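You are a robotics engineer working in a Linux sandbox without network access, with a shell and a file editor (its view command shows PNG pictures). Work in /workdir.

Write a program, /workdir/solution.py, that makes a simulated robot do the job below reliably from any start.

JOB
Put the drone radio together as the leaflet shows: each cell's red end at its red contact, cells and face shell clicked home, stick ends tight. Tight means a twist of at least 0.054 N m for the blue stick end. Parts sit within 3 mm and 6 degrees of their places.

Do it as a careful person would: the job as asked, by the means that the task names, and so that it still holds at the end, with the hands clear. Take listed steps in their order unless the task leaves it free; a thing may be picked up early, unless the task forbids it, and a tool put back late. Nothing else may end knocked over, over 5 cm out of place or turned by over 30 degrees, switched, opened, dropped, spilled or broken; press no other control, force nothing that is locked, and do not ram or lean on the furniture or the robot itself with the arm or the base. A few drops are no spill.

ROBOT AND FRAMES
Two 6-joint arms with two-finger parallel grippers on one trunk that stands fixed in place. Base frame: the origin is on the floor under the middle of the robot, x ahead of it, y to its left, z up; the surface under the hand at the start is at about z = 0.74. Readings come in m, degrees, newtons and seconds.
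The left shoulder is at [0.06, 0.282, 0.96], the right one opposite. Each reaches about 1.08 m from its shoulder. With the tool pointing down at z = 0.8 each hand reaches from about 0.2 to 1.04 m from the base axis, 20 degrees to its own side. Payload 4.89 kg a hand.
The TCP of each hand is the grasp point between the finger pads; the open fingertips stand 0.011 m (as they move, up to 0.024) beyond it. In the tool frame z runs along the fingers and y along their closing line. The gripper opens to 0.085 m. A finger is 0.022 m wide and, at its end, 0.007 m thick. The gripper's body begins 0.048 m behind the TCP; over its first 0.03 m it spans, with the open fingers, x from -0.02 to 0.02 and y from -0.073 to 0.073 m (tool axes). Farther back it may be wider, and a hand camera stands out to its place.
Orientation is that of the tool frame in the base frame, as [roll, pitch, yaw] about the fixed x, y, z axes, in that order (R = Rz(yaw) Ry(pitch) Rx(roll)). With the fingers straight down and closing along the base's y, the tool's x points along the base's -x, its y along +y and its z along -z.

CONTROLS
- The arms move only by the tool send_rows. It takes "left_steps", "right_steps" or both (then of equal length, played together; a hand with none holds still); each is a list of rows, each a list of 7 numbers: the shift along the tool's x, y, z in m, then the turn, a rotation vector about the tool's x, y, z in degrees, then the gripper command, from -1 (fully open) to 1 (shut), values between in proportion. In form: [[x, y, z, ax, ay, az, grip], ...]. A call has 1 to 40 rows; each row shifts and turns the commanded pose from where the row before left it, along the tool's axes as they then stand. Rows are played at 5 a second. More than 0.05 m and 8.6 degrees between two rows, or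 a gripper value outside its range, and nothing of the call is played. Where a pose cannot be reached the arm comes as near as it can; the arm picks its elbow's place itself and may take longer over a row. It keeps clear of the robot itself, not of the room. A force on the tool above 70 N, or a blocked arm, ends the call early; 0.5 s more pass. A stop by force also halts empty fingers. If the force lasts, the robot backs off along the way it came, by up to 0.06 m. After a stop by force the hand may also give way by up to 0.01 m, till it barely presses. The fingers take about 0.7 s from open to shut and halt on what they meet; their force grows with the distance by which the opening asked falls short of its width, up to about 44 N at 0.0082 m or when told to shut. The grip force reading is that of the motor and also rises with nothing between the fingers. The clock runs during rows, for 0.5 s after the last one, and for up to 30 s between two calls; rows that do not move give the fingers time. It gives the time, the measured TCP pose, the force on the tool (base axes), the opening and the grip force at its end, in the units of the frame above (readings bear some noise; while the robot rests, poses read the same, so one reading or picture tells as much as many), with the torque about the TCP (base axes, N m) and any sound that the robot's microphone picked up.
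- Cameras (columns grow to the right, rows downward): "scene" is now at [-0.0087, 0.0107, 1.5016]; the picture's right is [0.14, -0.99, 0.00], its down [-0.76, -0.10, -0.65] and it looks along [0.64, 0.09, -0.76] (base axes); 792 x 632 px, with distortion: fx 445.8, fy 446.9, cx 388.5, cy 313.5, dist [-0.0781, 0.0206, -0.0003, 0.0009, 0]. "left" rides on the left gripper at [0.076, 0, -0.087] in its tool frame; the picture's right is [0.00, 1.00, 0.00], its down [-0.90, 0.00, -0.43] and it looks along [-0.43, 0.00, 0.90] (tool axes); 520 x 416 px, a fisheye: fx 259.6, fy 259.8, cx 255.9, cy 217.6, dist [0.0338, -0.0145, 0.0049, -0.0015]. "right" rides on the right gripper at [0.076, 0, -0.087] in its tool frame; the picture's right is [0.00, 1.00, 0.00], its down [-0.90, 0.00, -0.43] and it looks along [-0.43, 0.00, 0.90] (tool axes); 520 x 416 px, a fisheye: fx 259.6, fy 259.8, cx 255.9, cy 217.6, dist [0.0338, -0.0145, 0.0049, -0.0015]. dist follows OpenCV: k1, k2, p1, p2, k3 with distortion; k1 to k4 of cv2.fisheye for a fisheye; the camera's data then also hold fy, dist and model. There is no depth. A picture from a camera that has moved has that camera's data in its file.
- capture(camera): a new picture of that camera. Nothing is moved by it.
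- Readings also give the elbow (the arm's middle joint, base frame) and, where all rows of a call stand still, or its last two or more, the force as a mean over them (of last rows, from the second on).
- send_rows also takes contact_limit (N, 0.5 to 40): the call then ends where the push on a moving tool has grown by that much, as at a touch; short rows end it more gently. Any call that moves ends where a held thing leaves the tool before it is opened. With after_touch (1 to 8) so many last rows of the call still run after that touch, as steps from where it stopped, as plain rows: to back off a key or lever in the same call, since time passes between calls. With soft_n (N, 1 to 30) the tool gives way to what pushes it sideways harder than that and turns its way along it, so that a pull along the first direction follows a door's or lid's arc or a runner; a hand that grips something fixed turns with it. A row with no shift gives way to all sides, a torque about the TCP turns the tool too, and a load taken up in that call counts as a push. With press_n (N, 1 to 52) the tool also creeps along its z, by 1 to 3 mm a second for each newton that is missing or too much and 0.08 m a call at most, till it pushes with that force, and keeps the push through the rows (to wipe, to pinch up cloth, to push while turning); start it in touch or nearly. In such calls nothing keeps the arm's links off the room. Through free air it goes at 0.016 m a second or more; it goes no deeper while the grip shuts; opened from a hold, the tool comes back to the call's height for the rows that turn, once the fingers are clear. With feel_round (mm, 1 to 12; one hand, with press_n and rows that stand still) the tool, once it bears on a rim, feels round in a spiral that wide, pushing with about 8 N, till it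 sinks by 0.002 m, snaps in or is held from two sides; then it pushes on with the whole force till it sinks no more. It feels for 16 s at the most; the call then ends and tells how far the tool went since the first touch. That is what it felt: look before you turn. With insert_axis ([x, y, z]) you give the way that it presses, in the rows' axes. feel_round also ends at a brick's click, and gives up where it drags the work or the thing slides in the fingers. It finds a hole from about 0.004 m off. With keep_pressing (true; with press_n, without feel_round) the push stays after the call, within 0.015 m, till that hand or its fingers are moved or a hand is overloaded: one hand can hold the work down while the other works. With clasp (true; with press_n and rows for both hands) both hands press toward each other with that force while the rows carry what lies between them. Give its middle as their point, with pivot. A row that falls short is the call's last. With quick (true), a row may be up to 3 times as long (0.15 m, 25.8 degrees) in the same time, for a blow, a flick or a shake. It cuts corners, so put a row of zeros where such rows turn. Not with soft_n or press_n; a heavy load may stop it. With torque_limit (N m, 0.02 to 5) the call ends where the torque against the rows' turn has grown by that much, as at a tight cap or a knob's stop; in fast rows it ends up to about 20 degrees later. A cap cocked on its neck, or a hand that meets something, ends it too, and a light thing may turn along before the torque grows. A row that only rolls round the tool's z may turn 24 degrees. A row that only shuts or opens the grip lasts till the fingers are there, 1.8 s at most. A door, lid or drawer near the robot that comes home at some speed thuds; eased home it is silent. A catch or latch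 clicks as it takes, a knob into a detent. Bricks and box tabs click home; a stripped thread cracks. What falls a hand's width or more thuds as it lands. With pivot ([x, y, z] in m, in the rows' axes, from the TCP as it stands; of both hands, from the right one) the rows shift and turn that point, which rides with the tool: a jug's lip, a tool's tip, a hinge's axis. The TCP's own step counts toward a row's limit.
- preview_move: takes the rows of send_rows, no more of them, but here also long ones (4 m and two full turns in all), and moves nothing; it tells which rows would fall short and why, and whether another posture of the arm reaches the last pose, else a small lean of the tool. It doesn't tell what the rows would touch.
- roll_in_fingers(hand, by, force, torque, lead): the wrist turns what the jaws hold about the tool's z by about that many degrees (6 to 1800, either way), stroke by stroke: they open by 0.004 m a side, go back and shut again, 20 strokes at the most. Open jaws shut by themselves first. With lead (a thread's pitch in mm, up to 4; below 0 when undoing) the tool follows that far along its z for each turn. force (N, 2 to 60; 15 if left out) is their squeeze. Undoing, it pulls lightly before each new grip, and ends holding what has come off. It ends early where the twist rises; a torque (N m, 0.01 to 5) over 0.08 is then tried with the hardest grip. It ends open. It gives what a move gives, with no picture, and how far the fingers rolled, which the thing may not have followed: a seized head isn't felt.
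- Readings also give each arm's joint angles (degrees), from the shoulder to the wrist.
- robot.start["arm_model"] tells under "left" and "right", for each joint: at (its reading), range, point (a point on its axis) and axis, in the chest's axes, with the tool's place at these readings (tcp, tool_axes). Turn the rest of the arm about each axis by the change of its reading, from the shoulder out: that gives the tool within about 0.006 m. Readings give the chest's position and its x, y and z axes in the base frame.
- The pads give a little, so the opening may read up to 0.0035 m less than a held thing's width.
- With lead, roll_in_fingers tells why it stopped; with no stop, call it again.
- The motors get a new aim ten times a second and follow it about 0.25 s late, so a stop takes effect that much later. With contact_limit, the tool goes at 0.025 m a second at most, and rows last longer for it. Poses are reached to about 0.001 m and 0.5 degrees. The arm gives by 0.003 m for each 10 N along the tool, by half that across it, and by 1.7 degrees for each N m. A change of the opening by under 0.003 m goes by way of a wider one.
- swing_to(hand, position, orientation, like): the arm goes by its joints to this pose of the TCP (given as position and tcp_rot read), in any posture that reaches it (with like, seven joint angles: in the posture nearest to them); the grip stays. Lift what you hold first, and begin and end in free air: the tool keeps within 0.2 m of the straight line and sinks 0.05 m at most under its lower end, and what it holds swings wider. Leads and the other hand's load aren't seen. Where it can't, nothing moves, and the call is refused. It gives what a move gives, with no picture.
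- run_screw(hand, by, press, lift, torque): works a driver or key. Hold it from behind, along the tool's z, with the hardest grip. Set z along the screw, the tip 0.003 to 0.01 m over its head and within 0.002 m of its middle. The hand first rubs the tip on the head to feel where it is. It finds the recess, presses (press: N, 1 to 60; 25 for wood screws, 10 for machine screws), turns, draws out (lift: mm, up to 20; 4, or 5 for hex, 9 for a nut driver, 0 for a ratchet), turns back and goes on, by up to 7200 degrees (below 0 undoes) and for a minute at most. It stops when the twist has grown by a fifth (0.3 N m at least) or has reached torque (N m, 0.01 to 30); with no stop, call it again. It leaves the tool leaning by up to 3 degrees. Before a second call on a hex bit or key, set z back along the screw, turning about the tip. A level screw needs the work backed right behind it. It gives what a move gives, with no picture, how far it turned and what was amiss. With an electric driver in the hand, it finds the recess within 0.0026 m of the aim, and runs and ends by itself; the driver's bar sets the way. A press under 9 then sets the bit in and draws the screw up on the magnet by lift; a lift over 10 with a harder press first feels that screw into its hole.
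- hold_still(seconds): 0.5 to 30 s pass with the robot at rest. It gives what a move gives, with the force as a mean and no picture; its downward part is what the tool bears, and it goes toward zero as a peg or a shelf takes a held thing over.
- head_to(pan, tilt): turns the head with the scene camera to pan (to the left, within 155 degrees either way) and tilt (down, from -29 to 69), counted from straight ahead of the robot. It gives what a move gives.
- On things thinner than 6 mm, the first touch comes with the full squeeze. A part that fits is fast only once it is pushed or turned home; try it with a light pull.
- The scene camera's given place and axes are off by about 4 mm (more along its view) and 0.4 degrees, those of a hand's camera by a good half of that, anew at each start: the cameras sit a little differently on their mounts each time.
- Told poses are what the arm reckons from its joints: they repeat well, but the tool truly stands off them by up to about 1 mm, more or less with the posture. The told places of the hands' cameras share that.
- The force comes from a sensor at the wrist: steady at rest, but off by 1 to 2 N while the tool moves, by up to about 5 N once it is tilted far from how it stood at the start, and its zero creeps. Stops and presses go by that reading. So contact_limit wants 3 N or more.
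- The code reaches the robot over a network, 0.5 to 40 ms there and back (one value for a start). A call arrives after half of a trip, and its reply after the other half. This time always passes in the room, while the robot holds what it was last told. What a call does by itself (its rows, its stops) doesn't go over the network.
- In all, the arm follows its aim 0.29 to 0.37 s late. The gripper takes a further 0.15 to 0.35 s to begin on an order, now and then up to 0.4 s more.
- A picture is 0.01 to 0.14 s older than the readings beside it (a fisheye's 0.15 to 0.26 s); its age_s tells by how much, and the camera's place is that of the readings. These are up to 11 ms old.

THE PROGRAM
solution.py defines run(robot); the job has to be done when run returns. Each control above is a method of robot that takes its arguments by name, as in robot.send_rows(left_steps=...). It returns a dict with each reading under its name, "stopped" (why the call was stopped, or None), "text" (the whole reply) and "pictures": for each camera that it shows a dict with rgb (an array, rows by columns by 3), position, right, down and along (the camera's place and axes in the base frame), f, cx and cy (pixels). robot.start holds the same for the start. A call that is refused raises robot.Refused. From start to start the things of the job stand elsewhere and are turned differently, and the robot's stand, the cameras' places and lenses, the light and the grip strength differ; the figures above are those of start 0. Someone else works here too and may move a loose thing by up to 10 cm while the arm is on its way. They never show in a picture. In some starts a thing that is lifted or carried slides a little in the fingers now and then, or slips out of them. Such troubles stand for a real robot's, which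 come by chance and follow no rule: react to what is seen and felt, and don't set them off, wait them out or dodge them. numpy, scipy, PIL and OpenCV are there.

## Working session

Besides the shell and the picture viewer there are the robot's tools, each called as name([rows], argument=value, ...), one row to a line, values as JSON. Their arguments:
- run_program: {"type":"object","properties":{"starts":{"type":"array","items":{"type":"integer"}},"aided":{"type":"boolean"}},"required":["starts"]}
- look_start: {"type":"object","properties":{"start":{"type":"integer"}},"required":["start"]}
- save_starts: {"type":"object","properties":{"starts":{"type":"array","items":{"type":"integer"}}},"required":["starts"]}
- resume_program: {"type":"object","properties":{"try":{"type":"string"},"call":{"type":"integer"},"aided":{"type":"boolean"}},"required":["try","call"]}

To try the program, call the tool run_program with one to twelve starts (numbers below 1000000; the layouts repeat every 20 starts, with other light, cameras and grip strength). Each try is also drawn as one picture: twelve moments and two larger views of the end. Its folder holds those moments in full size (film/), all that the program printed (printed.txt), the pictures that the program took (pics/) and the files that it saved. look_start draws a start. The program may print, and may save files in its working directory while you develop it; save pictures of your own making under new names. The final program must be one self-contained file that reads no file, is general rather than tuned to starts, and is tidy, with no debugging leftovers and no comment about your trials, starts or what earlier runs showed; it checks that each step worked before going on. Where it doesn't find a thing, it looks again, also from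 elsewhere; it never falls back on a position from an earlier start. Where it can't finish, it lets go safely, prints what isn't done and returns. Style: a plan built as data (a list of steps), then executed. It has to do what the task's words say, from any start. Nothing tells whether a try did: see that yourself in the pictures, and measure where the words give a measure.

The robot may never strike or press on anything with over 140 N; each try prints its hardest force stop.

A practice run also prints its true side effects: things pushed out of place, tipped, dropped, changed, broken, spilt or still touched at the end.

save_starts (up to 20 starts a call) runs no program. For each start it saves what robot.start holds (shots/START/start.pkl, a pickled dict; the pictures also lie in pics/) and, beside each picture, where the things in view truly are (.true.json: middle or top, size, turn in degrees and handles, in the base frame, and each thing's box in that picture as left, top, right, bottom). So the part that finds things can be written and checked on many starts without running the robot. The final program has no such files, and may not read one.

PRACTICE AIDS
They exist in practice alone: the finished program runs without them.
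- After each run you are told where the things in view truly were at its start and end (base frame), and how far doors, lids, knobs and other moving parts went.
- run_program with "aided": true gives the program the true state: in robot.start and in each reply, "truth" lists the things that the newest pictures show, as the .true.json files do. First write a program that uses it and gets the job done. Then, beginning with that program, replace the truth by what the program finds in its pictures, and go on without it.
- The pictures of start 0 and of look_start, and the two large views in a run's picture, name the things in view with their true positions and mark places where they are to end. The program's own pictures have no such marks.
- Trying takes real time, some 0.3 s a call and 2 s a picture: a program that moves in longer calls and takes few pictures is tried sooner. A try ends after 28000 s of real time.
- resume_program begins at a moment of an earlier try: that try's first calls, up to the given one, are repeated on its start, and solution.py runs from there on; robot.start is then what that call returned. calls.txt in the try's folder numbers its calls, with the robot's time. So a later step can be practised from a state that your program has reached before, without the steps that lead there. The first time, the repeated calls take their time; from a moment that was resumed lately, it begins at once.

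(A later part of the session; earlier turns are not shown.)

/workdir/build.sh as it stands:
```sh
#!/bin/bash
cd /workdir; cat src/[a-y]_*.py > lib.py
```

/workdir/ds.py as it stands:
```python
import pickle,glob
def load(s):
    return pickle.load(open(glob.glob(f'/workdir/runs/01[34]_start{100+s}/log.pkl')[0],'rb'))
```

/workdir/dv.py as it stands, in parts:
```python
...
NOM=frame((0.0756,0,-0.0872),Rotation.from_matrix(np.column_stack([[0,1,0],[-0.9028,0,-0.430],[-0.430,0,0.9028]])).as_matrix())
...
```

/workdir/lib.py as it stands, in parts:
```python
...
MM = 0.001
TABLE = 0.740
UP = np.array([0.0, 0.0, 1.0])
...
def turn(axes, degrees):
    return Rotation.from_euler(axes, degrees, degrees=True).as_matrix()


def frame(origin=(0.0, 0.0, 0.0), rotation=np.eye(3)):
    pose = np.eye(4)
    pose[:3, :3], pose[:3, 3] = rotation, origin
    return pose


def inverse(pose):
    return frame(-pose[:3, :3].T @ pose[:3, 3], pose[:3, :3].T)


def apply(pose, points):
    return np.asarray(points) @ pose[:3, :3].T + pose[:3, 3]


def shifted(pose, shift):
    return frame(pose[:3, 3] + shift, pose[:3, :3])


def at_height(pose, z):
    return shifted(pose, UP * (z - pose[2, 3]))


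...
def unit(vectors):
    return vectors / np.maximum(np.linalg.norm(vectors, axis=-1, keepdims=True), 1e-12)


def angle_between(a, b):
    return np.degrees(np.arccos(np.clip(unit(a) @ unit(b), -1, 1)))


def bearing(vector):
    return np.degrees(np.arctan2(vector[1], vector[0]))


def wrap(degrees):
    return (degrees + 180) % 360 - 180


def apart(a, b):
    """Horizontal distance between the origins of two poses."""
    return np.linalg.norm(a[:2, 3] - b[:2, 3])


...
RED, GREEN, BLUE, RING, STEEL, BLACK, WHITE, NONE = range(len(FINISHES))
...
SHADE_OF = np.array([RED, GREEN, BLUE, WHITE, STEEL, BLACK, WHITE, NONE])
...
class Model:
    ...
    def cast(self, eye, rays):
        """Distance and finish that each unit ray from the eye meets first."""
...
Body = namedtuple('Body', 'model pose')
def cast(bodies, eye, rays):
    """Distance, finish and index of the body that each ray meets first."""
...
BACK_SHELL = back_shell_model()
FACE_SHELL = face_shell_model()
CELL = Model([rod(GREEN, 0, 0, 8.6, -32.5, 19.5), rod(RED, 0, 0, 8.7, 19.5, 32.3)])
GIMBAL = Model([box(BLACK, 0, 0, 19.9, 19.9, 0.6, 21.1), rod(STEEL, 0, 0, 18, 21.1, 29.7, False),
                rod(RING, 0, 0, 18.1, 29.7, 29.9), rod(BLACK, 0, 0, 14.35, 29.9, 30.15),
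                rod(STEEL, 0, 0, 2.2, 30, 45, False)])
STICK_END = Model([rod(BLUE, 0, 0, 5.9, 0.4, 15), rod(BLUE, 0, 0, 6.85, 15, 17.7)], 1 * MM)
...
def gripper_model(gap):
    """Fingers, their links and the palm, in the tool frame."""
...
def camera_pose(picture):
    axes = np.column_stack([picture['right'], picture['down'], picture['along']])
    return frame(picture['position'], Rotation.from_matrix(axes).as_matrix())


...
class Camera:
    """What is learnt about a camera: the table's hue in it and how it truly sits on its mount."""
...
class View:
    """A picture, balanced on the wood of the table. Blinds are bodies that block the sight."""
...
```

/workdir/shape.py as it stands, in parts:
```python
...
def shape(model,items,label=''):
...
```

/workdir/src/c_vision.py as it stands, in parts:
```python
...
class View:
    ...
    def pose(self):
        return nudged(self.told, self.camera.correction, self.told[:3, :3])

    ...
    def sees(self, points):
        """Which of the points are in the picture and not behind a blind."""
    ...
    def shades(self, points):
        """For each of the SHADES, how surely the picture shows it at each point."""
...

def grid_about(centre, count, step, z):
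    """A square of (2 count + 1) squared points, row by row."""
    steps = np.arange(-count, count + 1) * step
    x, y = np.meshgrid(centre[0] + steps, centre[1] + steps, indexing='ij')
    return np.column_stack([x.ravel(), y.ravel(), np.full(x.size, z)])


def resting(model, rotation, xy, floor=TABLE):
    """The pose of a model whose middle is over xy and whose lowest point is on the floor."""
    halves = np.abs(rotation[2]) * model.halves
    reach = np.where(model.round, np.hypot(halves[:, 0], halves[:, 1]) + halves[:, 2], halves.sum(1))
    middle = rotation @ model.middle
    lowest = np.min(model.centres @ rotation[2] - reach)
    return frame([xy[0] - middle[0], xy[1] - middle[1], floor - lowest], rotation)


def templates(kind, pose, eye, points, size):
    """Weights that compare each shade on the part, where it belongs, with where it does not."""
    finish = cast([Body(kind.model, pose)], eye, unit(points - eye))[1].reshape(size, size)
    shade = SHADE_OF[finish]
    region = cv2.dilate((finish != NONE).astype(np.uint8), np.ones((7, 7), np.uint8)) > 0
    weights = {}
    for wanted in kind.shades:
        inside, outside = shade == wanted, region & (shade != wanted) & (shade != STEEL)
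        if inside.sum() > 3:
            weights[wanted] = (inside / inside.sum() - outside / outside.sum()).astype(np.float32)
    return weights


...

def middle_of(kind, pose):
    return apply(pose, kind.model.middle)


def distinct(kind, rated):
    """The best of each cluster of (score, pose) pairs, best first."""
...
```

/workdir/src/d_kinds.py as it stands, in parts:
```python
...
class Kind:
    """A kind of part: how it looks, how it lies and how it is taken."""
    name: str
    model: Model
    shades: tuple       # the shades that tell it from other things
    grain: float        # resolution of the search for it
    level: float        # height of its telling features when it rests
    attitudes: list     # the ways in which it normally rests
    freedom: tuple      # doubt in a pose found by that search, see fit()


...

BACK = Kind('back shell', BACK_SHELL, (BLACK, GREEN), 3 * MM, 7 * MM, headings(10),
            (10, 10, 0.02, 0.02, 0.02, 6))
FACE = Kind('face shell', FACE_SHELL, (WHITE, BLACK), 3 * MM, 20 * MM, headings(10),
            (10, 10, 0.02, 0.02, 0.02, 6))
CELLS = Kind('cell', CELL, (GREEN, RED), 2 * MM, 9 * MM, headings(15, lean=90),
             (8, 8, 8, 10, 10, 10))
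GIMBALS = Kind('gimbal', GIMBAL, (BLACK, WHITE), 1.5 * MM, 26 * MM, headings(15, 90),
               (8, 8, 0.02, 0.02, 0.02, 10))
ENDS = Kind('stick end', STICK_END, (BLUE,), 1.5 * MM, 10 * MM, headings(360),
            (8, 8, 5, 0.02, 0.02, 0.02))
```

```bash
cd /workdir && kill -- -$(cat /tmp/bash_jobs.1000/7e0e9ac8da91/pid); python3 - <<'E'
s=open('src/c_vision.py').read()
a=s.index('def grid_about'); b=s.index('def resting')
s=s[:a]+'''def grid_about(centre, counts, step, z):
    """A level grid of points that reaches so many steps from a centre along x and along y."""
    x, y = np.meshgrid(*[c + np.arange(-n, n + 1) * step for c, n in zip(centre, counts)],
                       indexing='ij')
    return np.stack([x, y, np.full_like(x, z)], -1)


'''+s[b:]
a=s.index('def templates'); b=s.index('def middle_of')
s=s[:a]+'''def shades_of(bodies, eye, grid):
    """The shades in which the bodies cover a grid of points, seen from the eye."""
    return SHADE_OF[cast(bodies, eye, unit(grid.reshape(-1, 3) - eye))[1]].reshape(grid.shape[:2])


def likeness(kind, pose, eye, grid, maps):
    """For each shift of a pose, how much more of each shade is where it belongs than elsewhere."""
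    shade = shades_of([Body(kind.model, pose)], eye, grid)
    region = cv2.dilate((shade != NONE).astype(np.uint8), np.ones((7, 7), np.uint8)) > 0
    scores = []
    for wanted, seen in maps.items():
        inside, outside = shade == wanted, region & (shade != wanted) & (shade != STEEL)
        weight = inside / max(inside.sum(), 4) - outside / outside.sum()
        scores.append(cv2.matchTemplate(seen, weight.astype(np.float32), cv2.TM_CCORR))
    return np.mean(scores, axis=0)


def spot(kind, view, area, attitudes, known=(), floor=TABLE):
    """Rough poses, as (score, pose), at which a picture shows a kind of part within an area.

    The area is searched tile by tile, since a part looks different from each direction.
    """
    eye, step, z = view.pose[:3, 3], kind.grain, floor + kind.level
    low, size = np.array(area[0]), np.subtract(area[1], area[0])
    tiles = np.ceil(size / (kind.tile * (eye[2] - z))).astype(int)
    search = np.ceil(size / tiles / 2 / step).astype(int)
    margin = np.full(2, int((kind.model.radius + 8 * MM) / step))
    spots = []
    for tile in np.ndindex(*tiles):
        centre = low + (np.array(tile) + 0.5) * size / tiles
        grid = grid_about(centre, margin + search, step, z)
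        maps = view.shades(grid)
        if min(maps[shade].sum() for shade in kind.shades) < 4:
            continue
        seen = view.sees(grid.reshape(-1, 3)).reshape(grid.shape[:2])
        explained = shades_of(known, eye, grid)
        maps = {s: (maps[s] * (seen & (explained != s))).astype(np.float32) for s in kind.shades}
        if min(shade_map.sum() for shade_map in maps.values()) < 4:
            continue
        grid = grid_about(centre, margin, step, z)
        poses = [resting(kind.model, attitude, centre, floor) for attitude in attitudes]
        scores = np.array([likeness(kind, pose, eye, grid, maps) for pose in poses])
        best = scores.max(0)
        peaks = (best >= cv2.dilate(best, np.ones((7, 7), np.uint8))) & (best > 0.2)
        for i, j in np.argwhere(peaks):
            shift = np.array([i - search[0], j - search[1], 0]) * step
            spots.append((best[i, j], shifted(poses[scores[:, i, j].argmax()], shift)))
    return distinct(kind, spots)


'''+s[b:]
open('src/c_vision.py','w').write(s)
s=open('src/d_kinds.py').read()
s=s.replace("""    level: float ""","""    tile: float         # width of that search's tiles, over the camera's height
    level: float """).replace("3 * MM, 7 * MM","4 * MM, 3, 7 * MM").replace("3 * MM, 20 * MM","3 * MM, 3, 20 * MM").replace("2 * MM, 9 * MM","2 * MM, 0.5, 9 * MM").replace("1.5 * MM, 26","1.5 * MM, 0.3, 26").replace("1.5 * MM, 10","1.5 * MM, 0.3, 10")
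open('src/d_kinds.py','w').write(s)
E
./build.sh; export OMP_NUM_THREADS=1 OPENBLAS_NUM_THREADS=1; time python3 t_search.py
```

```text
1 back shell 20 t0.2 tp [0.83 0.85 0.87] q [0.9  0.91 0.93] err [ 6.75 13.51] | fp 39 [(14, 0.29, 0.11), (14, 0.26, 0.07), (0, 0.26, 0.08)]
1 face shell 20 t0.3 tp [0.37 0.43 0.49] q [0.78 0.87 0.99] err [ 7.23 15.78] | fp 100 [(4, 0.39, 0.35), (16, 0.38, 0.34), (15, 0.38, 0.33)]
1 cell 45 t0.2 tp [0.42 0.57 0.83] q [0.57 0.7  0.96] err [ 7.4  16.96] | fp 75 [(11, 0.65, 0.69), (6, 0.62, 0.7), (6, 0.61, 0.97)]
1 gimbal 40 t0.3 tp [0.69 0.74 0.78] q [0.76 0.91 1.  ] err [ 6.33 16.31] | fp 80 [(16, 0.48, 0.82), (19, 0.46, 0.29), (12, 0.46, 0.81)]
1 stick end 40 t0.1 tp [0.46 0.56 0.67] q [0.74 0.82 0.97] err [ 6.75 16.62] | fp 79 [(15, 0.77, 0.77), (7, 0.72, 0.97), (19, 0.67, 0.88)]
0 back shell 20 t0.2 tp [0.77 0.78 0.84] q [0.52 0.56 0.69] err [ 4.42 10.24] | fp 37 [(2, 0.31, 0.3), (2, 0.29, 0.23), (4, 0.29, 0.06)]
0 face shell 11 t0.3 tp [0.23 0.23 0.32] q [0.58 0.66 0.82] err [6.11 8.95] | fp 109 [(10, 0.44, 0.18), (3, 0.41, 0.19), (18, 0.39, 0.33)]
0 cell 41 t0.3 tp [0.4  0.44 0.81] q [0.   0.59 0.78] err [ 5.89 18.67] | fp 79 [(6, 0.67, 0.67), (11, 0.51, 0.3), (17, 0.49, 0.54)]
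0 gimbal 38 t1.0 tp [0.41 0.66 0.78] q [0.84 0.96 1.  ] err [3.37 6.35] | fp 82 [(15, 0.48, 0.2), (15, 0.47, 0.37), (14, 0.47, 0.17)]
0 stick end 38 t0.1 tp [0.21 0.69 0.76] q [0.   0.78 1.  ] err [ 3.35 12.52] | fp 44 [(14, 0.75, 0.62), (4, 0.7, 0.61), (2, 0.69, 0.55)]
3 back shell 21 t0.2 tp [0.66 0.86 0.89] q [0.49 0.68 0.88] err [ 2.93 20.11] | fp 48 [(1, 0.27, 0.06), (10, 0.26, 0.14), (13, 0.25, 0.11)]
3 face shell 20 t0.3 tp [0.28 0.39 0.56] q [0.66 0.71 0.86] err [3.59 7.94] | fp 100 [(2, 0.46, 0.41), (14, 0.46, 0.2), (19, 0.45, 0.25)]
3 cell 44 t0.3 tp [0.41 0.72 0.85] q [0.4  0.78 0.98] err [ 3.15 13.11] | fp 76 [(6, 0.66, 0.72), (11, 0.65, 0.64), (6, 0.63, 0.9)]
3 gimbal 38 t1.7 tp [0.32 0.54 0.76] q [0.9  0.96 1.  ] err [3.59 8.32] | fp 82 [(9, 0.47, 0.58), (2, 0.45, 0.55), (16, 0.44, 0.18)]
3 stick end 37 t0.1 tp [0.3  0.57 0.81] q [0.3  0.94 1.  ] err [ 3.97 14.03] | fp 48 [(13, 0.78, 0.81), (14, 0.78, 0.79), (11, 0.76, 0.8)]
real	1m19.443s
user	2m22.533s
sys	0m1.900s
```

```bash
cd /workdir
cat > src/d_kinds.py <<'E'
# ---------------------------------------------------------------------------------------------
# The kinds of part
# ---------------------------------------------------------------------------------------------

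@dataclass(eq=False)
class Kind:
    """A kind of part: how it looks, how it lies and how it is taken."""
    name: str
    model: Model
    shades: tuple           # the shades that tell it from other things
    grain: float            # resolution of the search for it
    tile: float             # width of that search's tiles, over the camera's height
    level: float            # height of its telling features when it rests
    attitudes: list         # the ways in which it normally rests
    freedom: tuple          # doubt in a pose found by that search, see fit()
    spins: tuple = (0,)     # turns about its z that leave it the same
    width: float = 0.0      # between the fingers
    pinch: float = 0.0      # the place on its z that is pinched ...
    depth: float = 0.0      # ... and how far the fingertips reach beyond that


def headings(step, span=360, lean=0):
    return [turn('yz', (lean, heading)) for heading in np.arange(0, span, step)]


BACK = Kind('back shell', BACK_SHELL, (BLACK, GREEN), 4 * MM, 3, 7 * MM, headings(10),
            (10, 10, 0.02, 0.02, 0.02, 6))
FACE = Kind('face shell', FACE_SHELL, (WHITE, BLACK), 3 * MM, 3, 20 * MM, headings(10),
            (10, 10, 0.02, 0.02, 0.02, 6), width=12 * MM, pinch=28 * MM, depth=6 * MM)
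CELLS = Kind('cell', CELL, (GREEN, RED), 2 * MM, 0.5, 9 * MM, headings(15, lean=90),
             (8, 8, 8, 10, 10, 10), width=18 * MM, pinch=0, depth=7 * MM)
GIMBALS = Kind('gimbal', GIMBAL, (BLACK, WHITE), 1.5 * MM, 0.3, 26 * MM, headings(15, 90),
               (8, 8, 0.02, 0.02, 0.02, 10), spins=(0, 90, 180, 270),
               width=40 * MM, pinch=16 * MM, depth=5.5 * MM)
ENDS = Kind('stick end', STICK_END, (BLUE,), 1.5 * MM, 0.3, 10 * MM, headings(360),
            (8, 8, 5, 0.02, 0.02, 0.02), spins=tuple(range(0, 360, 15)),
            width=14 * MM, pinch=11 * MM, depth=7 * MM)


E
cat > src/e_hand.py <<'E'
# ---------------------------------------------------------------------------------------------
# Hands
# ---------------------------------------------------------------------------------------------

CAMERA_MOUNT = frame((0.0756, 0, -0.0872), turn('zy', (90, -25.46)))
SHOULDERS = {'left': (0.06, 0.282, 0.96), 'right': (0.06, -0.282, 0.96)}
OPEN = 0.085
REACH = 0.87
WRIST_RANGE = 168


class Setback(Exception):
    """An attempt at a step went wrong; another may be made."""


class Slipped(Setback):
    """The held part has left the fingers."""


def tool_rotation(heading, lean=np.zeros(3)):
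    """Fingers down and camera looking along a heading, then leaned by a rotation vector."""
    return Rotation.from_rotvec(lean, degrees=True).as_matrix() @ turn('xyz', (180, 0, 180 + heading))


def lean_of(tool):
    return unit(np.cross(-UP, tool[:3, 2])) * angle_between(-UP, tool[:3, 2])


def heading_of(tool):
    return bearing(Rotation.from_rotvec(-lean_of(tool), degrees=True).apply(-tool[:3, 0]))


class Hand:
    """One arm with its gripper and camera. aim is the commanded pose of the tool."""

    def __init__(self, robot, side):
        self.robot, self.side = robot, side
        self.shoulder = frame(SHOULDERS[side])
        self.camera = Camera()
        self.calibrated = False
        self.grip = -1.0
        self.held = None
        self.sounds = ''
        self._read(robot.start)
        self.aim = self.pose

    def _read(self, reply):
        side = self.side
        self.pose = frame(reply[side + '_position'], turn('xyz', reply[side + '_tcp_rot']))
        self.gap = reply[side + '_finger_gap']
        self.force = np.array(reply.get(side + '_mean force') or reply[side + '_contact_force'])
        self.torque = np.array(reply[side + '_ft_torque'])
        self.stopped = reply.get('stopped')
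        self.sounds += ' '.join(line for line in reply.get('text', '').splitlines()
                                if line.startswith('heard'))

    def call(self, control, resync=False, **arguments):
        reply = getattr(self.robot, control)(**arguments)
        self._read(reply)
        if resync or self.stopped:
            self.aim = self.pose
        if self.held and ('left the tool' in (self.stopped or '') or self.gap < 5 * MM):
            self.held = None
            raise Slipped('it slipped out of the fingers')
        return reply

    def send(self, rows, **options):
        """Plays rows of shifts and turns. Tells whether they all ran."""
        for first in range(0, len(rows), 40):
            steps = [[*map(float, row), self.grip] for row in rows[first:first + 40]]
            self.call('send_rows', resync='press_n' in options,
                      **{self.side + '_steps': steps}, **options)
            if self.stopped:
                return False
        return True

    def twist(self, tool):
        """The wrist's turn from the middle of its range at a pose of the tool."""
        return wrap(heading_of(tool) - bearing(tool[:3, 3] - self.shoulder[:3, 3]))

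    def rows_to(self, goal, step):
        """Rows along a straight line, with the wrist turning the way that its range allows."""
        start = self.aim
        first, last = (bearing(pose[:3, 3] - self.shoulder[:3, 3]) + self.twist(pose)
                       for pose in (start, goal))
        shift, lean = goal[:3, 3] - start[:3, 3], lean_of(goal) - lean_of(start)
        count = int(max(np.linalg.norm(shift) / step, (abs(last - first) + np.linalg.norm(lean)) / 8)) + 1
        rows = []
        for part in np.arange(1, count + 1) / count:
            rotation = tool_rotation(first + part * (last - first), lean_of(start) + part * lean)
            change = inverse(self.aim) @ frame(start[:3, 3] + part * shift, rotation)
            spin = Rotation.from_matrix(change[:3, :3]).as_rotvec(degrees=True)
            row = np.r_[np.round(change[:3, 3], 4), np.round(spin, 2)]
            self.aim = self.aim @ frame(row[:3], Rotation.from_rotvec(row[3:], degrees=True).as_matrix())
            rows.append(row)
        return rows

    def move(self, *goals, step=0.03):
        """Moves through free air, from goal to goal, and comes to rest."""
        rows = [row for goal in goals for row in self.rows_to(goal, step)]
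        if not self.send(rows + [np.zeros(6)]):
            raise Setback(f'the {self.side} arm was stopped: {self.stopped}')
        if np.linalg.norm(self.pose[:3, 3] - goals[-1][:3, 3]) > 6 * MM:
            self.aim = self.pose
            raise Setback(f'the {self.side} arm fell short')

    def feel(self, goal, limit, step=2 * MM):
        """Moves slowly until the push has grown by a limit. Tells whether it got there freely."""
        return self.send(self.rows_to(goal, step) + [np.zeros(6)] * 2, contact_limit=limit)

    def travel(self, goal, height, step=0.04):
        """Goes up, over and down to a goal, crossing with the TCP at no less than a height."""
        if apart(self.aim, goal) < 0.06 and abs(self.twist(goal) - self.twist(self.aim)) < 30:
            height = 0
        height = max(height, goal[2, 3])
        self.move(at_height(self.aim, max(height, self.aim[2, 3])), at_height(goal, height), goal,
                  step=step)

    def open(self, gap):
        self.held = None
        self.grip = float(np.clip(1 - 2 * gap / OPEN, -1, 1))
        self.send([np.zeros(6)])

    def shut(self):
        self.open(0)

    def look(self):
        """A picture. Its camera's place also tells best where the tool has come to."""
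        picture = self.robot.capture(camera=self.side)['pictures'][self.side]
        self.aim = self.pose = camera_pose(picture) @ inverse(CAMERA_MOUNT)
        return View(picture, self.camera, [Body(gripper_model(self.gap), self.pose)])


E
cat > src/z_dev.py <<'E'


# ---- development wrapper (not part of the final program) ----
import pickle as _pk, time as _tm, traceback as _tb, sys as _sys, builtins as _bi
def _ps(T):
    return f"{np.round(T[:3,3]*1000,1).tolist()} {np.round(Rotation.from_matrix(T[:3,:3]).as_euler('zyx',degrees=True),1).tolist() if abs(T[2,2])>0.9 else np.round(T[:3,2],3).tolist()}"
class _Rec:
    def __init__(s,robot,out):
        s.r=robot; s.start=robot.start; s.Refused=robot.Refused; s.log=[]; s.out=out
    def __getattr__(s,name):
        def f(**k):
            r=getattr(s.r,name)(**k)
            q={a:b for a,b in r.items()}
            if 'pictures' in q: q['pictures']={c:{**p,'rgb':cv2.imencode('.png',p['rgb'])[1].tobytes()} for c,p in q['pictures'].items()}
            s.log.append((name,k,q)); n=len(s.log)
            fr=_sys._getframe(1); st=[]
            while fr is not None and len(st)<4:
                if fr.f_code.co_name not in('call','send','wrapped','<listcomp>'): st.append(fr.f_code.co_name)
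                fr=fr.f_back
            who='<'.join(st[:3])
            if name=='capture':
                tr=[f"{t['name'][-6:]}{np.round(np.array(t['centre'])*1000).astype(int).tolist()}y{t['yaw']:.0f}t{t['tilt']}" for t in r.get('truth') or [] if any(w in t['name'] for w in('shell','lithium','gimbal','stick end'))]
                _bi.print(f"#{n} capture {k['camera']} {who}",file=s.out,flush=True)
                if tr: _bi.print('   T',' '.join(tr).replace(', ',','),file=s.out,flush=True)
            else:
                h=k.get('hand') or ('left' if 'left_steps' in k else 'right' if 'right_steps' in k else getattr(_sys._getframe(1).f_locals.get('self'),'side','left'))
                known=('time','left_','right_','chest','head pan','left joints allow','right joints allow')
                ex=' | '.join(l for l in r['text'].split('\n') if not l.startswith(known)).replace("the force on the tool changed by as much as was asked; the commanded pose now lies on the row's line, as far along as the tool got",'TOUCH')
                op={a:(len(b) if a.endswith('steps') else b) for a,b in k.items()}
                if h+'_position' in r:
                    _bi.print(f"#{n} t{r['time']:.0f} {who} {name if name!='send_rows' else ''}{list(op.values())} {h[0]} p{np.round(np.array(r[h+'_position'])*1000,1).tolist()} r{r[h+'_tcp_rot']} F{r.get(h+'_mean force') or r[h+'_contact_force']} Tz{r[h+'_ft_torque'][2]} g{r[h+'_finger_gap']*1000:.1f}/{r[h+'_grasp_force']:.0f} {ex}".replace(', ',','),file=s.out,flush=True)
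                else: _bi.print(f"#{n} {name} {ex}",file=s.out,flush=True)
            return r
        return f
_run=run
_out=None
def dbg(*a): _bi.print('  ',*a,file=_out,flush=True)
def print(*a,**k):
    _bi.print(*a,**k); dbg('>>>',*a)
_fit=fit
def fit(parts,pose,views,*a,**k):
    f=_fit(parts,pose,views,*a,**k); fr=_sys._getframe(1)
    names=[]
    while fr is not None: names.append(fr.f_code.co_name); fr=fr.f_back
    if 'survey' not in names and 'find_loose' not in names:
        nm={id(BACK_SHELL):'back',id(FACE_SHELL):'face',id(CELL):'cell',id(GIMBAL):'gimbal',id(STICK_END):'end'}.get(id(parts[0][0]),'?')
        dbg('fit',names[0],nm,len(views),_ps(f.pose),'d',np.round((f.pose[:3,3]-pose[:3,3])*1000,1).tolist(),'%.1fdeg'%np.degrees(Rotation.from_matrix(pose[:3,:3].T@f.pose[:3,:3]).magnitude()),'q%.2f n%.0f'%f[1:3])
    return f
def run(robot):
    global _out
    _out=open('out.txt','w'); rec=_Rec(robot,_out); t=_tm.time()
    try: (globals().get('experiment') or _run)(rec)
    except Exception:
        _tb.print_exc(file=_out); _bi.print('CRASH',_tb.format_exc()[-300:])
    finally:
        dbg('real time',round(_tm.time()-t),'cpu',round(_tm.process_time()))
        st=dict(robot.start); st.pop('pictures',None)
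        _pk.dump((st,rec.log),open('log.pkl','wb'))
E
cat > build.sh <<'E'
#!/bin/bash
cd /workdir; cat src/[a-y]_*.py > lib.py
[ "$1" = dev ] && cat lib.py src/z_dev.py $2 > solution.py
[ "$1" = final ] && cp lib.py solution.py
exit 0
E
./build.sh; python3 - <<'E'
from dv import *
print(CAMERA_MOUNT-NOM)
R=tool_rotation(40,np.array([10,-20,0])); print(heading_of(frame(rotation=R)),lean_of(frame(rotation=R)))
E
```

```text
[[ 0. -0.  0.  0.]
 [-0.  0. -0.  0.]
 [ 0.  0.  0.  0.]
 [ 0.  0.  0.  0.]]
40.0 [ 10. -20.   0.]
```

```bash
cd /workdir && ls && cat build.sh && cat src/a_geom.py src/b_models.py
```

```text
ba.py
base.py
build.sh
cal0.py
ds.py
dv.py
fs.py
lib.py
m0.npy
pics
runs
shape.py
shots
so.sh
solution.py
src
start0
t_search.py
tab.py
v
vz.py
xs.py
#!/bin/bash
cd /workdir; cat src/[a-y]_*.py > lib.py
[ "$1" = dev ] && cat lib.py src/z_dev.py $2 > solution.py
[ "$1" = final ] && cp lib.py solution.py
exit 0
"""Puts the drone radio together: cells, gimbals, face shell and stick ends.

The parts are found by matching solid models of them to the cameras' pictures. Poses are
4 x 4 matrices in the base frame, lengths are metres and angles degrees unless noted.
"""
from collections import namedtuple
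from dataclasses import dataclass, field

import cv2
import numpy as np
from scipy.spatial.transform import Rotation

MM = 0.001
TABLE = 0.740
UP = np.array([0.0, 0.0, 1.0])


# ---------------------------------------------------------------------------------------------
# Frames
# ---------------------------------------------------------------------------------------------

def turn(axes, degrees):
    return Rotation.from_euler(axes, degrees, degrees=True).as_matrix()


def frame(origin=(0.0, 0.0, 0.0), rotation=np.eye(3)):
    pose = np.eye(4)
    pose[:3, :3], pose[:3, 3] = rotation, origin
    return pose


def inverse(pose):
    return frame(-pose[:3, :3].T @ pose[:3, 3], pose[:3, :3].T)


def apply(pose, points):
    return np.asarray(points) @ pose[:3, :3].T + pose[:3, 3]


def shifted(pose, shift):
    return frame(pose[:3, 3] + shift, pose[:3, :3])


def at_height(pose, z):
    return shifted(pose, UP * (z - pose[2, 3]))


def nudged(pose, twist, axes=np.eye(3)):
    """The pose shifted by twist[:3] and turned about its origin by twist[3:] (radians)."""
    spin = Rotation.from_rotvec(axes @ twist[3:]).as_matrix()
    return frame(pose[:3, 3] + axes @ twist[:3], spin @ pose[:3, :3])


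def unit(vectors):
    return vectors / np.maximum(np.linalg.norm(vectors, axis=-1, keepdims=True), 1e-12)


def angle_between(a, b):
    return np.degrees(np.arccos(np.clip(unit(a) @ unit(b), -1, 1)))


def bearing(vector):
    return np.degrees(np.arctan2(vector[1], vector[0]))


def wrap(degrees):
    return (degrees + 180) % 360 - 180


def apart(a, b):
    """Horizontal distance between the origins of two poses."""
    return np.linalg.norm(a[:2, 3] - b[:2, 3])


def ramp(values, zero, one):
    return np.clip((values - zero) / (one - zero), 0, 1)


# ---------------------------------------------------------------------------------------------
# Solid models
# ---------------------------------------------------------------------------------------------

# Where two finishes meet, the one listed first tells how the edge looks: its side is the higher
# one in the given mix of red, green and blue. Polished steel mirrors its surroundings.
FINISHES = ('red', 'green', 'blue', 'ring', 'steel', 'black', 'white', 'none')
RED, GREEN, BLUE, RING, STEEL, BLACK, WHITE, NONE = range(len(FINISHES))
EDGE_MIX = np.array([[1, -1, 0], [-1, 1, 0], [-1, 0, 1], [0, 0, 1], [0, 0, 0], [-1, 0, 0],
                     [0, 0, 1], [0, 0, 0]], np.float32)
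SHADES = (RED, GREEN, BLUE, BLACK, WHITE)
SHADE_OF = np.array([RED, GREEN, BLUE, WHITE, STEEL, BLACK, WHITE, NONE])

Solid = namedtuple('Solid', 'finish round centre half traced')


def box(finish, x, y, half_x, half_y, bottom, top, traced=True):
    """A box, in millimetres. The outline of a traced solid is used to measure poses."""
    return Solid(finish, False, np.array([x, y, (bottom + top) / 2]) * MM,
                 np.array([half_x, half_y, (top - bottom) / 2]) * MM, traced)


def rod(finish, x, y, radius, bottom, top, traced=True):
    """An upright cylinder, in millimetres."""
    return box(finish, x, y, radius, radius, bottom, top, traced)._replace(round=True)


class Model:
    """A union of boxes and cylinders."""

    def __init__(self, solids, spacing=1.5 * MM):
        self.solids, self.spacing = solids, spacing
        self.finish = np.array([s.finish for s in solids])
        self.round = np.array([s.round for s in solids])
        self.centres = np.array([s.centre for s in solids])
        self.halves = np.array([s.half for s in solids])
        low, high = (self.centres - self.halves).min(0), (self.centres + self.halves).max(0)
        self.middle, self.half = (low + high) / 2, (high - low) / 2
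        self.radius = np.linalg.norm(self.half)
        self.creases = [line for s in solids if s.traced for line in self._creases(s)]

    def _line(self, middle, direction, half):
        steps = np.linspace(-half, half, max(1, int(2 * half / self.spacing)) + 2)[1:-1]
        return middle + steps[:, None] * direction, np.tile(direction, (len(steps), 1))

    def _creases(self, solid):
        axes = np.eye(3)
        if solid.round:
            count = max(12, int(2 * np.pi * solid.half[0] / self.spacing))
            angles = np.linspace(0, 2 * np.pi, count, endpoint=False)
            out = np.column_stack([np.cos(angles), np.sin(angles), 0 * angles])
            for side in (1, -1) if solid.half[2] > 0.3 * MM else (1,):
                yield solid.centre + solid.half * (out + side * UP), np.cross(UP, out)
            return
        for along in np.flatnonzero(solid.half[:2] > 0.9 * self.spacing):
            for up in (1, -1) if solid.half[2] > 0.3 * MM else (1,):
                for side in (1, -1):
                    middle = solid.centre + solid.half * (side * axes[1 - along] + up * UP)
                    yield self._line(middle, axes[along], 0.92 * solid.half[along])

    def outline(self, eye):
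        """Points and tangents of all edges that may show from a point of the model's frame."""
        lines = list(self.creases)
        for solid in self.solids:
            offset = (eye - solid.centre)[:2]
            distance = np.linalg.norm(offset)
            if solid.round and solid.traced and solid.half[2] > 2 * MM and distance > solid.half[0]:
                for side in (1, -1):
                    angle = np.arctan2(offset[1], offset[0])
                    angle += side * np.arccos(solid.half[0] / distance)
                    middle = solid.centre + solid.half * [np.cos(angle), np.sin(angle), 0]
                    lines.append(self._line(middle, UP, solid.half[2]))
        return [np.concatenate(column) for column in zip(*lines)]

    def cast(self, eye, rays):
        """Distance and finish that each unit ray from the eye meets first."""
        depth, finish = np.full(len(rays), np.inf), np.full(len(rays), NONE)
        ahead = rays @ (self.middle - eye)
        close = np.flatnonzero(np.sum((self.middle - eye) ** 2) - ahead ** 2 < self.radius ** 2)
        rays = np.where(np.abs(rays[close]) < 1e-9, 1e-9, rays[close])
        offset = eye - self.centres
        enter, leave = np.zeros((len(rays), len(offset))), np.inf
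        for axis in range(3):
            middle = np.outer(1 / rays[:, axis], -offset[:, axis])
            spread = np.outer(1 / np.abs(rays[:, axis]), self.halves[:, axis])
            enter, leave = np.maximum(enter, middle - spread), np.minimum(leave, middle + spread)
        if self.round.any():
            flat = offset[self.round, :2]
            a, b = np.sum(rays[:, :2] ** 2, 1)[:, None], rays[:, :2] @ flat.T
            c = np.sum(flat ** 2, 1) - self.halves[self.round, 0] ** 2
            root = np.sqrt(np.maximum(b * b - a * c, 0))
            enter[:, self.round] = np.maximum(enter[:, self.round], (-b - root) / a)
            leave[:, self.round] = np.minimum(leave[:, self.round], (-b + root) / a)
        enter[enter >= leave] = np.inf
        depth[close] = enter.min(1)
        finish[close] = np.where(np.isfinite(depth[close]), self.finish[enter.argmin(1)], NONE)
        return depth, finish

    def distance(self, points):
        """Distance of each point from the model; negative inside."""
        offset = np.abs(points[:, None] - self.centres)
        excess = offset - self.halves
        radial = np.hypot(offset[..., 0], offset[..., 1]) - self.halves[:, 0]
        excess[:, self.round, 0], excess[:, self.round, 1] = radial[:, self.round], -1
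        outside = np.linalg.norm(np.maximum(excess, 0), axis=-1)
        return (outside + np.minimum(excess.max(-1), 0)).min(1)


Body = namedtuple('Body', 'model pose')


def cast(bodies, eye, rays):
    """Distance, finish and index of the body that each ray meets first."""
    depth, finish = np.full(len(rays), np.inf), np.full(len(rays), NONE)
    owner = np.full(len(rays), -1)
    for index, (model, pose) in enumerate(bodies):
        hit, hit_finish = model.cast(apply(inverse(pose), eye), rays @ pose[:3, :3])
        first = hit < depth
        depth[first], finish[first], owner[first] = hit[first], hit_finish[first], index
    return depth, finish, owner


def clearance(bodies, points):
    """Distance of each point from the nearest of the bodies."""
    gaps = [model.distance(apply(inverse(pose), points)) for model, pose in bodies]
    return np.min(gaps, axis=0) if gaps else np.full(len(points), np.inf)


def back_shell_model():
    """x runs along the shell towards the cells' red contacts, y towards the antenna."""
    solids = [box(BLACK, 0, 0, 84.6, 58.6, 0, 3.7, False), box(GREEN, 0, 21, 19.9, 28.9, 3.7, 5.4),
              box(BLACK, 0, 65, 4, 6, 3, 11, False), box(BLACK, 0, 75.5, 20, 4.5, 2, 12, False)]
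    solids += [box(BLACK, x, y, half, half, 5.4, 6.2) for x, y, half in
               ((0, 20, 6), (-10, 40, 3), (9, 39, 2.5), (-8, 2, 2), (10, 2, 2))]
    for side in (1, -1):
        bay, pocket = 40 * side, 48 * side
        solids += [box(BLACK, 83.5 * side, 0, 1.5, 58.5, 3.7, 13),
                   box(BLACK, 0, 57.5 * side, 84.5, 1.5, 3.7, 13),
                   box(RED, bay + 10, -31, 5.2, 1.7, 3.7, 3.9),
                   box(RED, bay + 10, -31, 1.7, 5.2, 3.7, 3.9),
                   box(RED, bay + 34.5, -31, 1.5, 6, 3.7, 22, False),
                   box(STEEL, bay - 34.5, -31, 1.5, 6, 3.7, 22, False)]
        for end in (1, -1):
            solids += [box(BLACK, pocket + 21.8 * end, 22, 1.5, 23.3, 3.7, 11, False),
                       box(BLACK, pocket, 22 + 21.8 * end, 23.3, 1.5, 3.7, 11, False),
                       box(BLACK, bay + 22 * end, -31, 2.5, 12, 3.7, 8, False),
                       box(BLACK, bay + 22 * end, -41.5, 2.5, 1.5, 3.7, 20, False),
                       box(BLACK, bay + 22 * end, -20.5, 2.5, 1.5, 3.7, 20, False)]
    return Model(solids, 2 * MM)


def face_shell_model():
    """The axes are those of the back shell; the lug in the middle is its handle."""
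    solids = [box(WHITE, 0, 0, 85, 59, 0.5, 20), box(STEEL, 0, 0, 6, 10, 20, 34, False),
              box(BLACK, 0, -36, 26.8, 13.8, 20, 20.1),
              box(STEEL, 0, -36, 23.5, 10.7, 20, 20.2, False)]
    for side in (1, -1):
        solids.append(rod(BLACK, 48 * side, 22, 18.3, 20, 20.05, False))
        solids += [rod(BLACK, x * side, y, 3.9, 20, 21.4) for x, y in ((42, -28), (42, -43), (58, -35))]
    return Model(solids, 2 * MM)


BACK_SHELL = back_shell_model()
FACE_SHELL = face_shell_model()
CELL = Model([rod(GREEN, 0, 0, 8.6, -32.5, 19.5), rod(RED, 0, 0, 8.7, 19.5, 32.3)])
GIMBAL = Model([box(BLACK, 0, 0, 19.9, 19.9, 0.6, 21.1), rod(STEEL, 0, 0, 18, 21.1, 29.7, False),
                rod(RING, 0, 0, 18.1, 29.7, 29.9), rod(BLACK, 0, 0, 14.35, 29.9, 30.15),
                rod(STEEL, 0, 0, 2.2, 30, 45, False)])
STICK_END = Model([rod(BLUE, 0, 0, 5.9, 0.4, 15), rod(BLUE, 0, 0, 6.85, 15, 17.7)], 1 * MM)


def fingertip_depth(gap):
    """How far the fingertips stand beyond the TCP at an opening."""
    return np.interp(gap / MM, (0, 21, 32, 42, 64, 85), (24, 24.2, 23.2, 22, 17.7, 10.7)) * MM


def gripper_model(gap):
    """Fingers, their links and the palm, in the tool frame."""
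    inner, tip = gap / 2 / MM, fingertip_depth(gap) / MM
    solids = [box(NONE, 0, 0, 38, 40, -110, -62, False)]
    for side in (1, -1):
        solids += [box(NONE, 0, side * (inner + 3.8), 11.3, 4, tip - 40, tip, False),
                   box(NONE, 0, side * (inner + 11), 7, 4, tip - 40, tip - 11, False),
                   box(NONE, 0, side * (inner + 11), 14, 9, tip - 60, tip - 36, False),
                   box(NONE, 0, side * (inner + 28), 14, 10, tip - 70, tip - 42, False),
                   box(NONE, 0, side * (inner / 4 + 40), 20, 24, -85, tip - 60, False)]
    return Model(solids)
```

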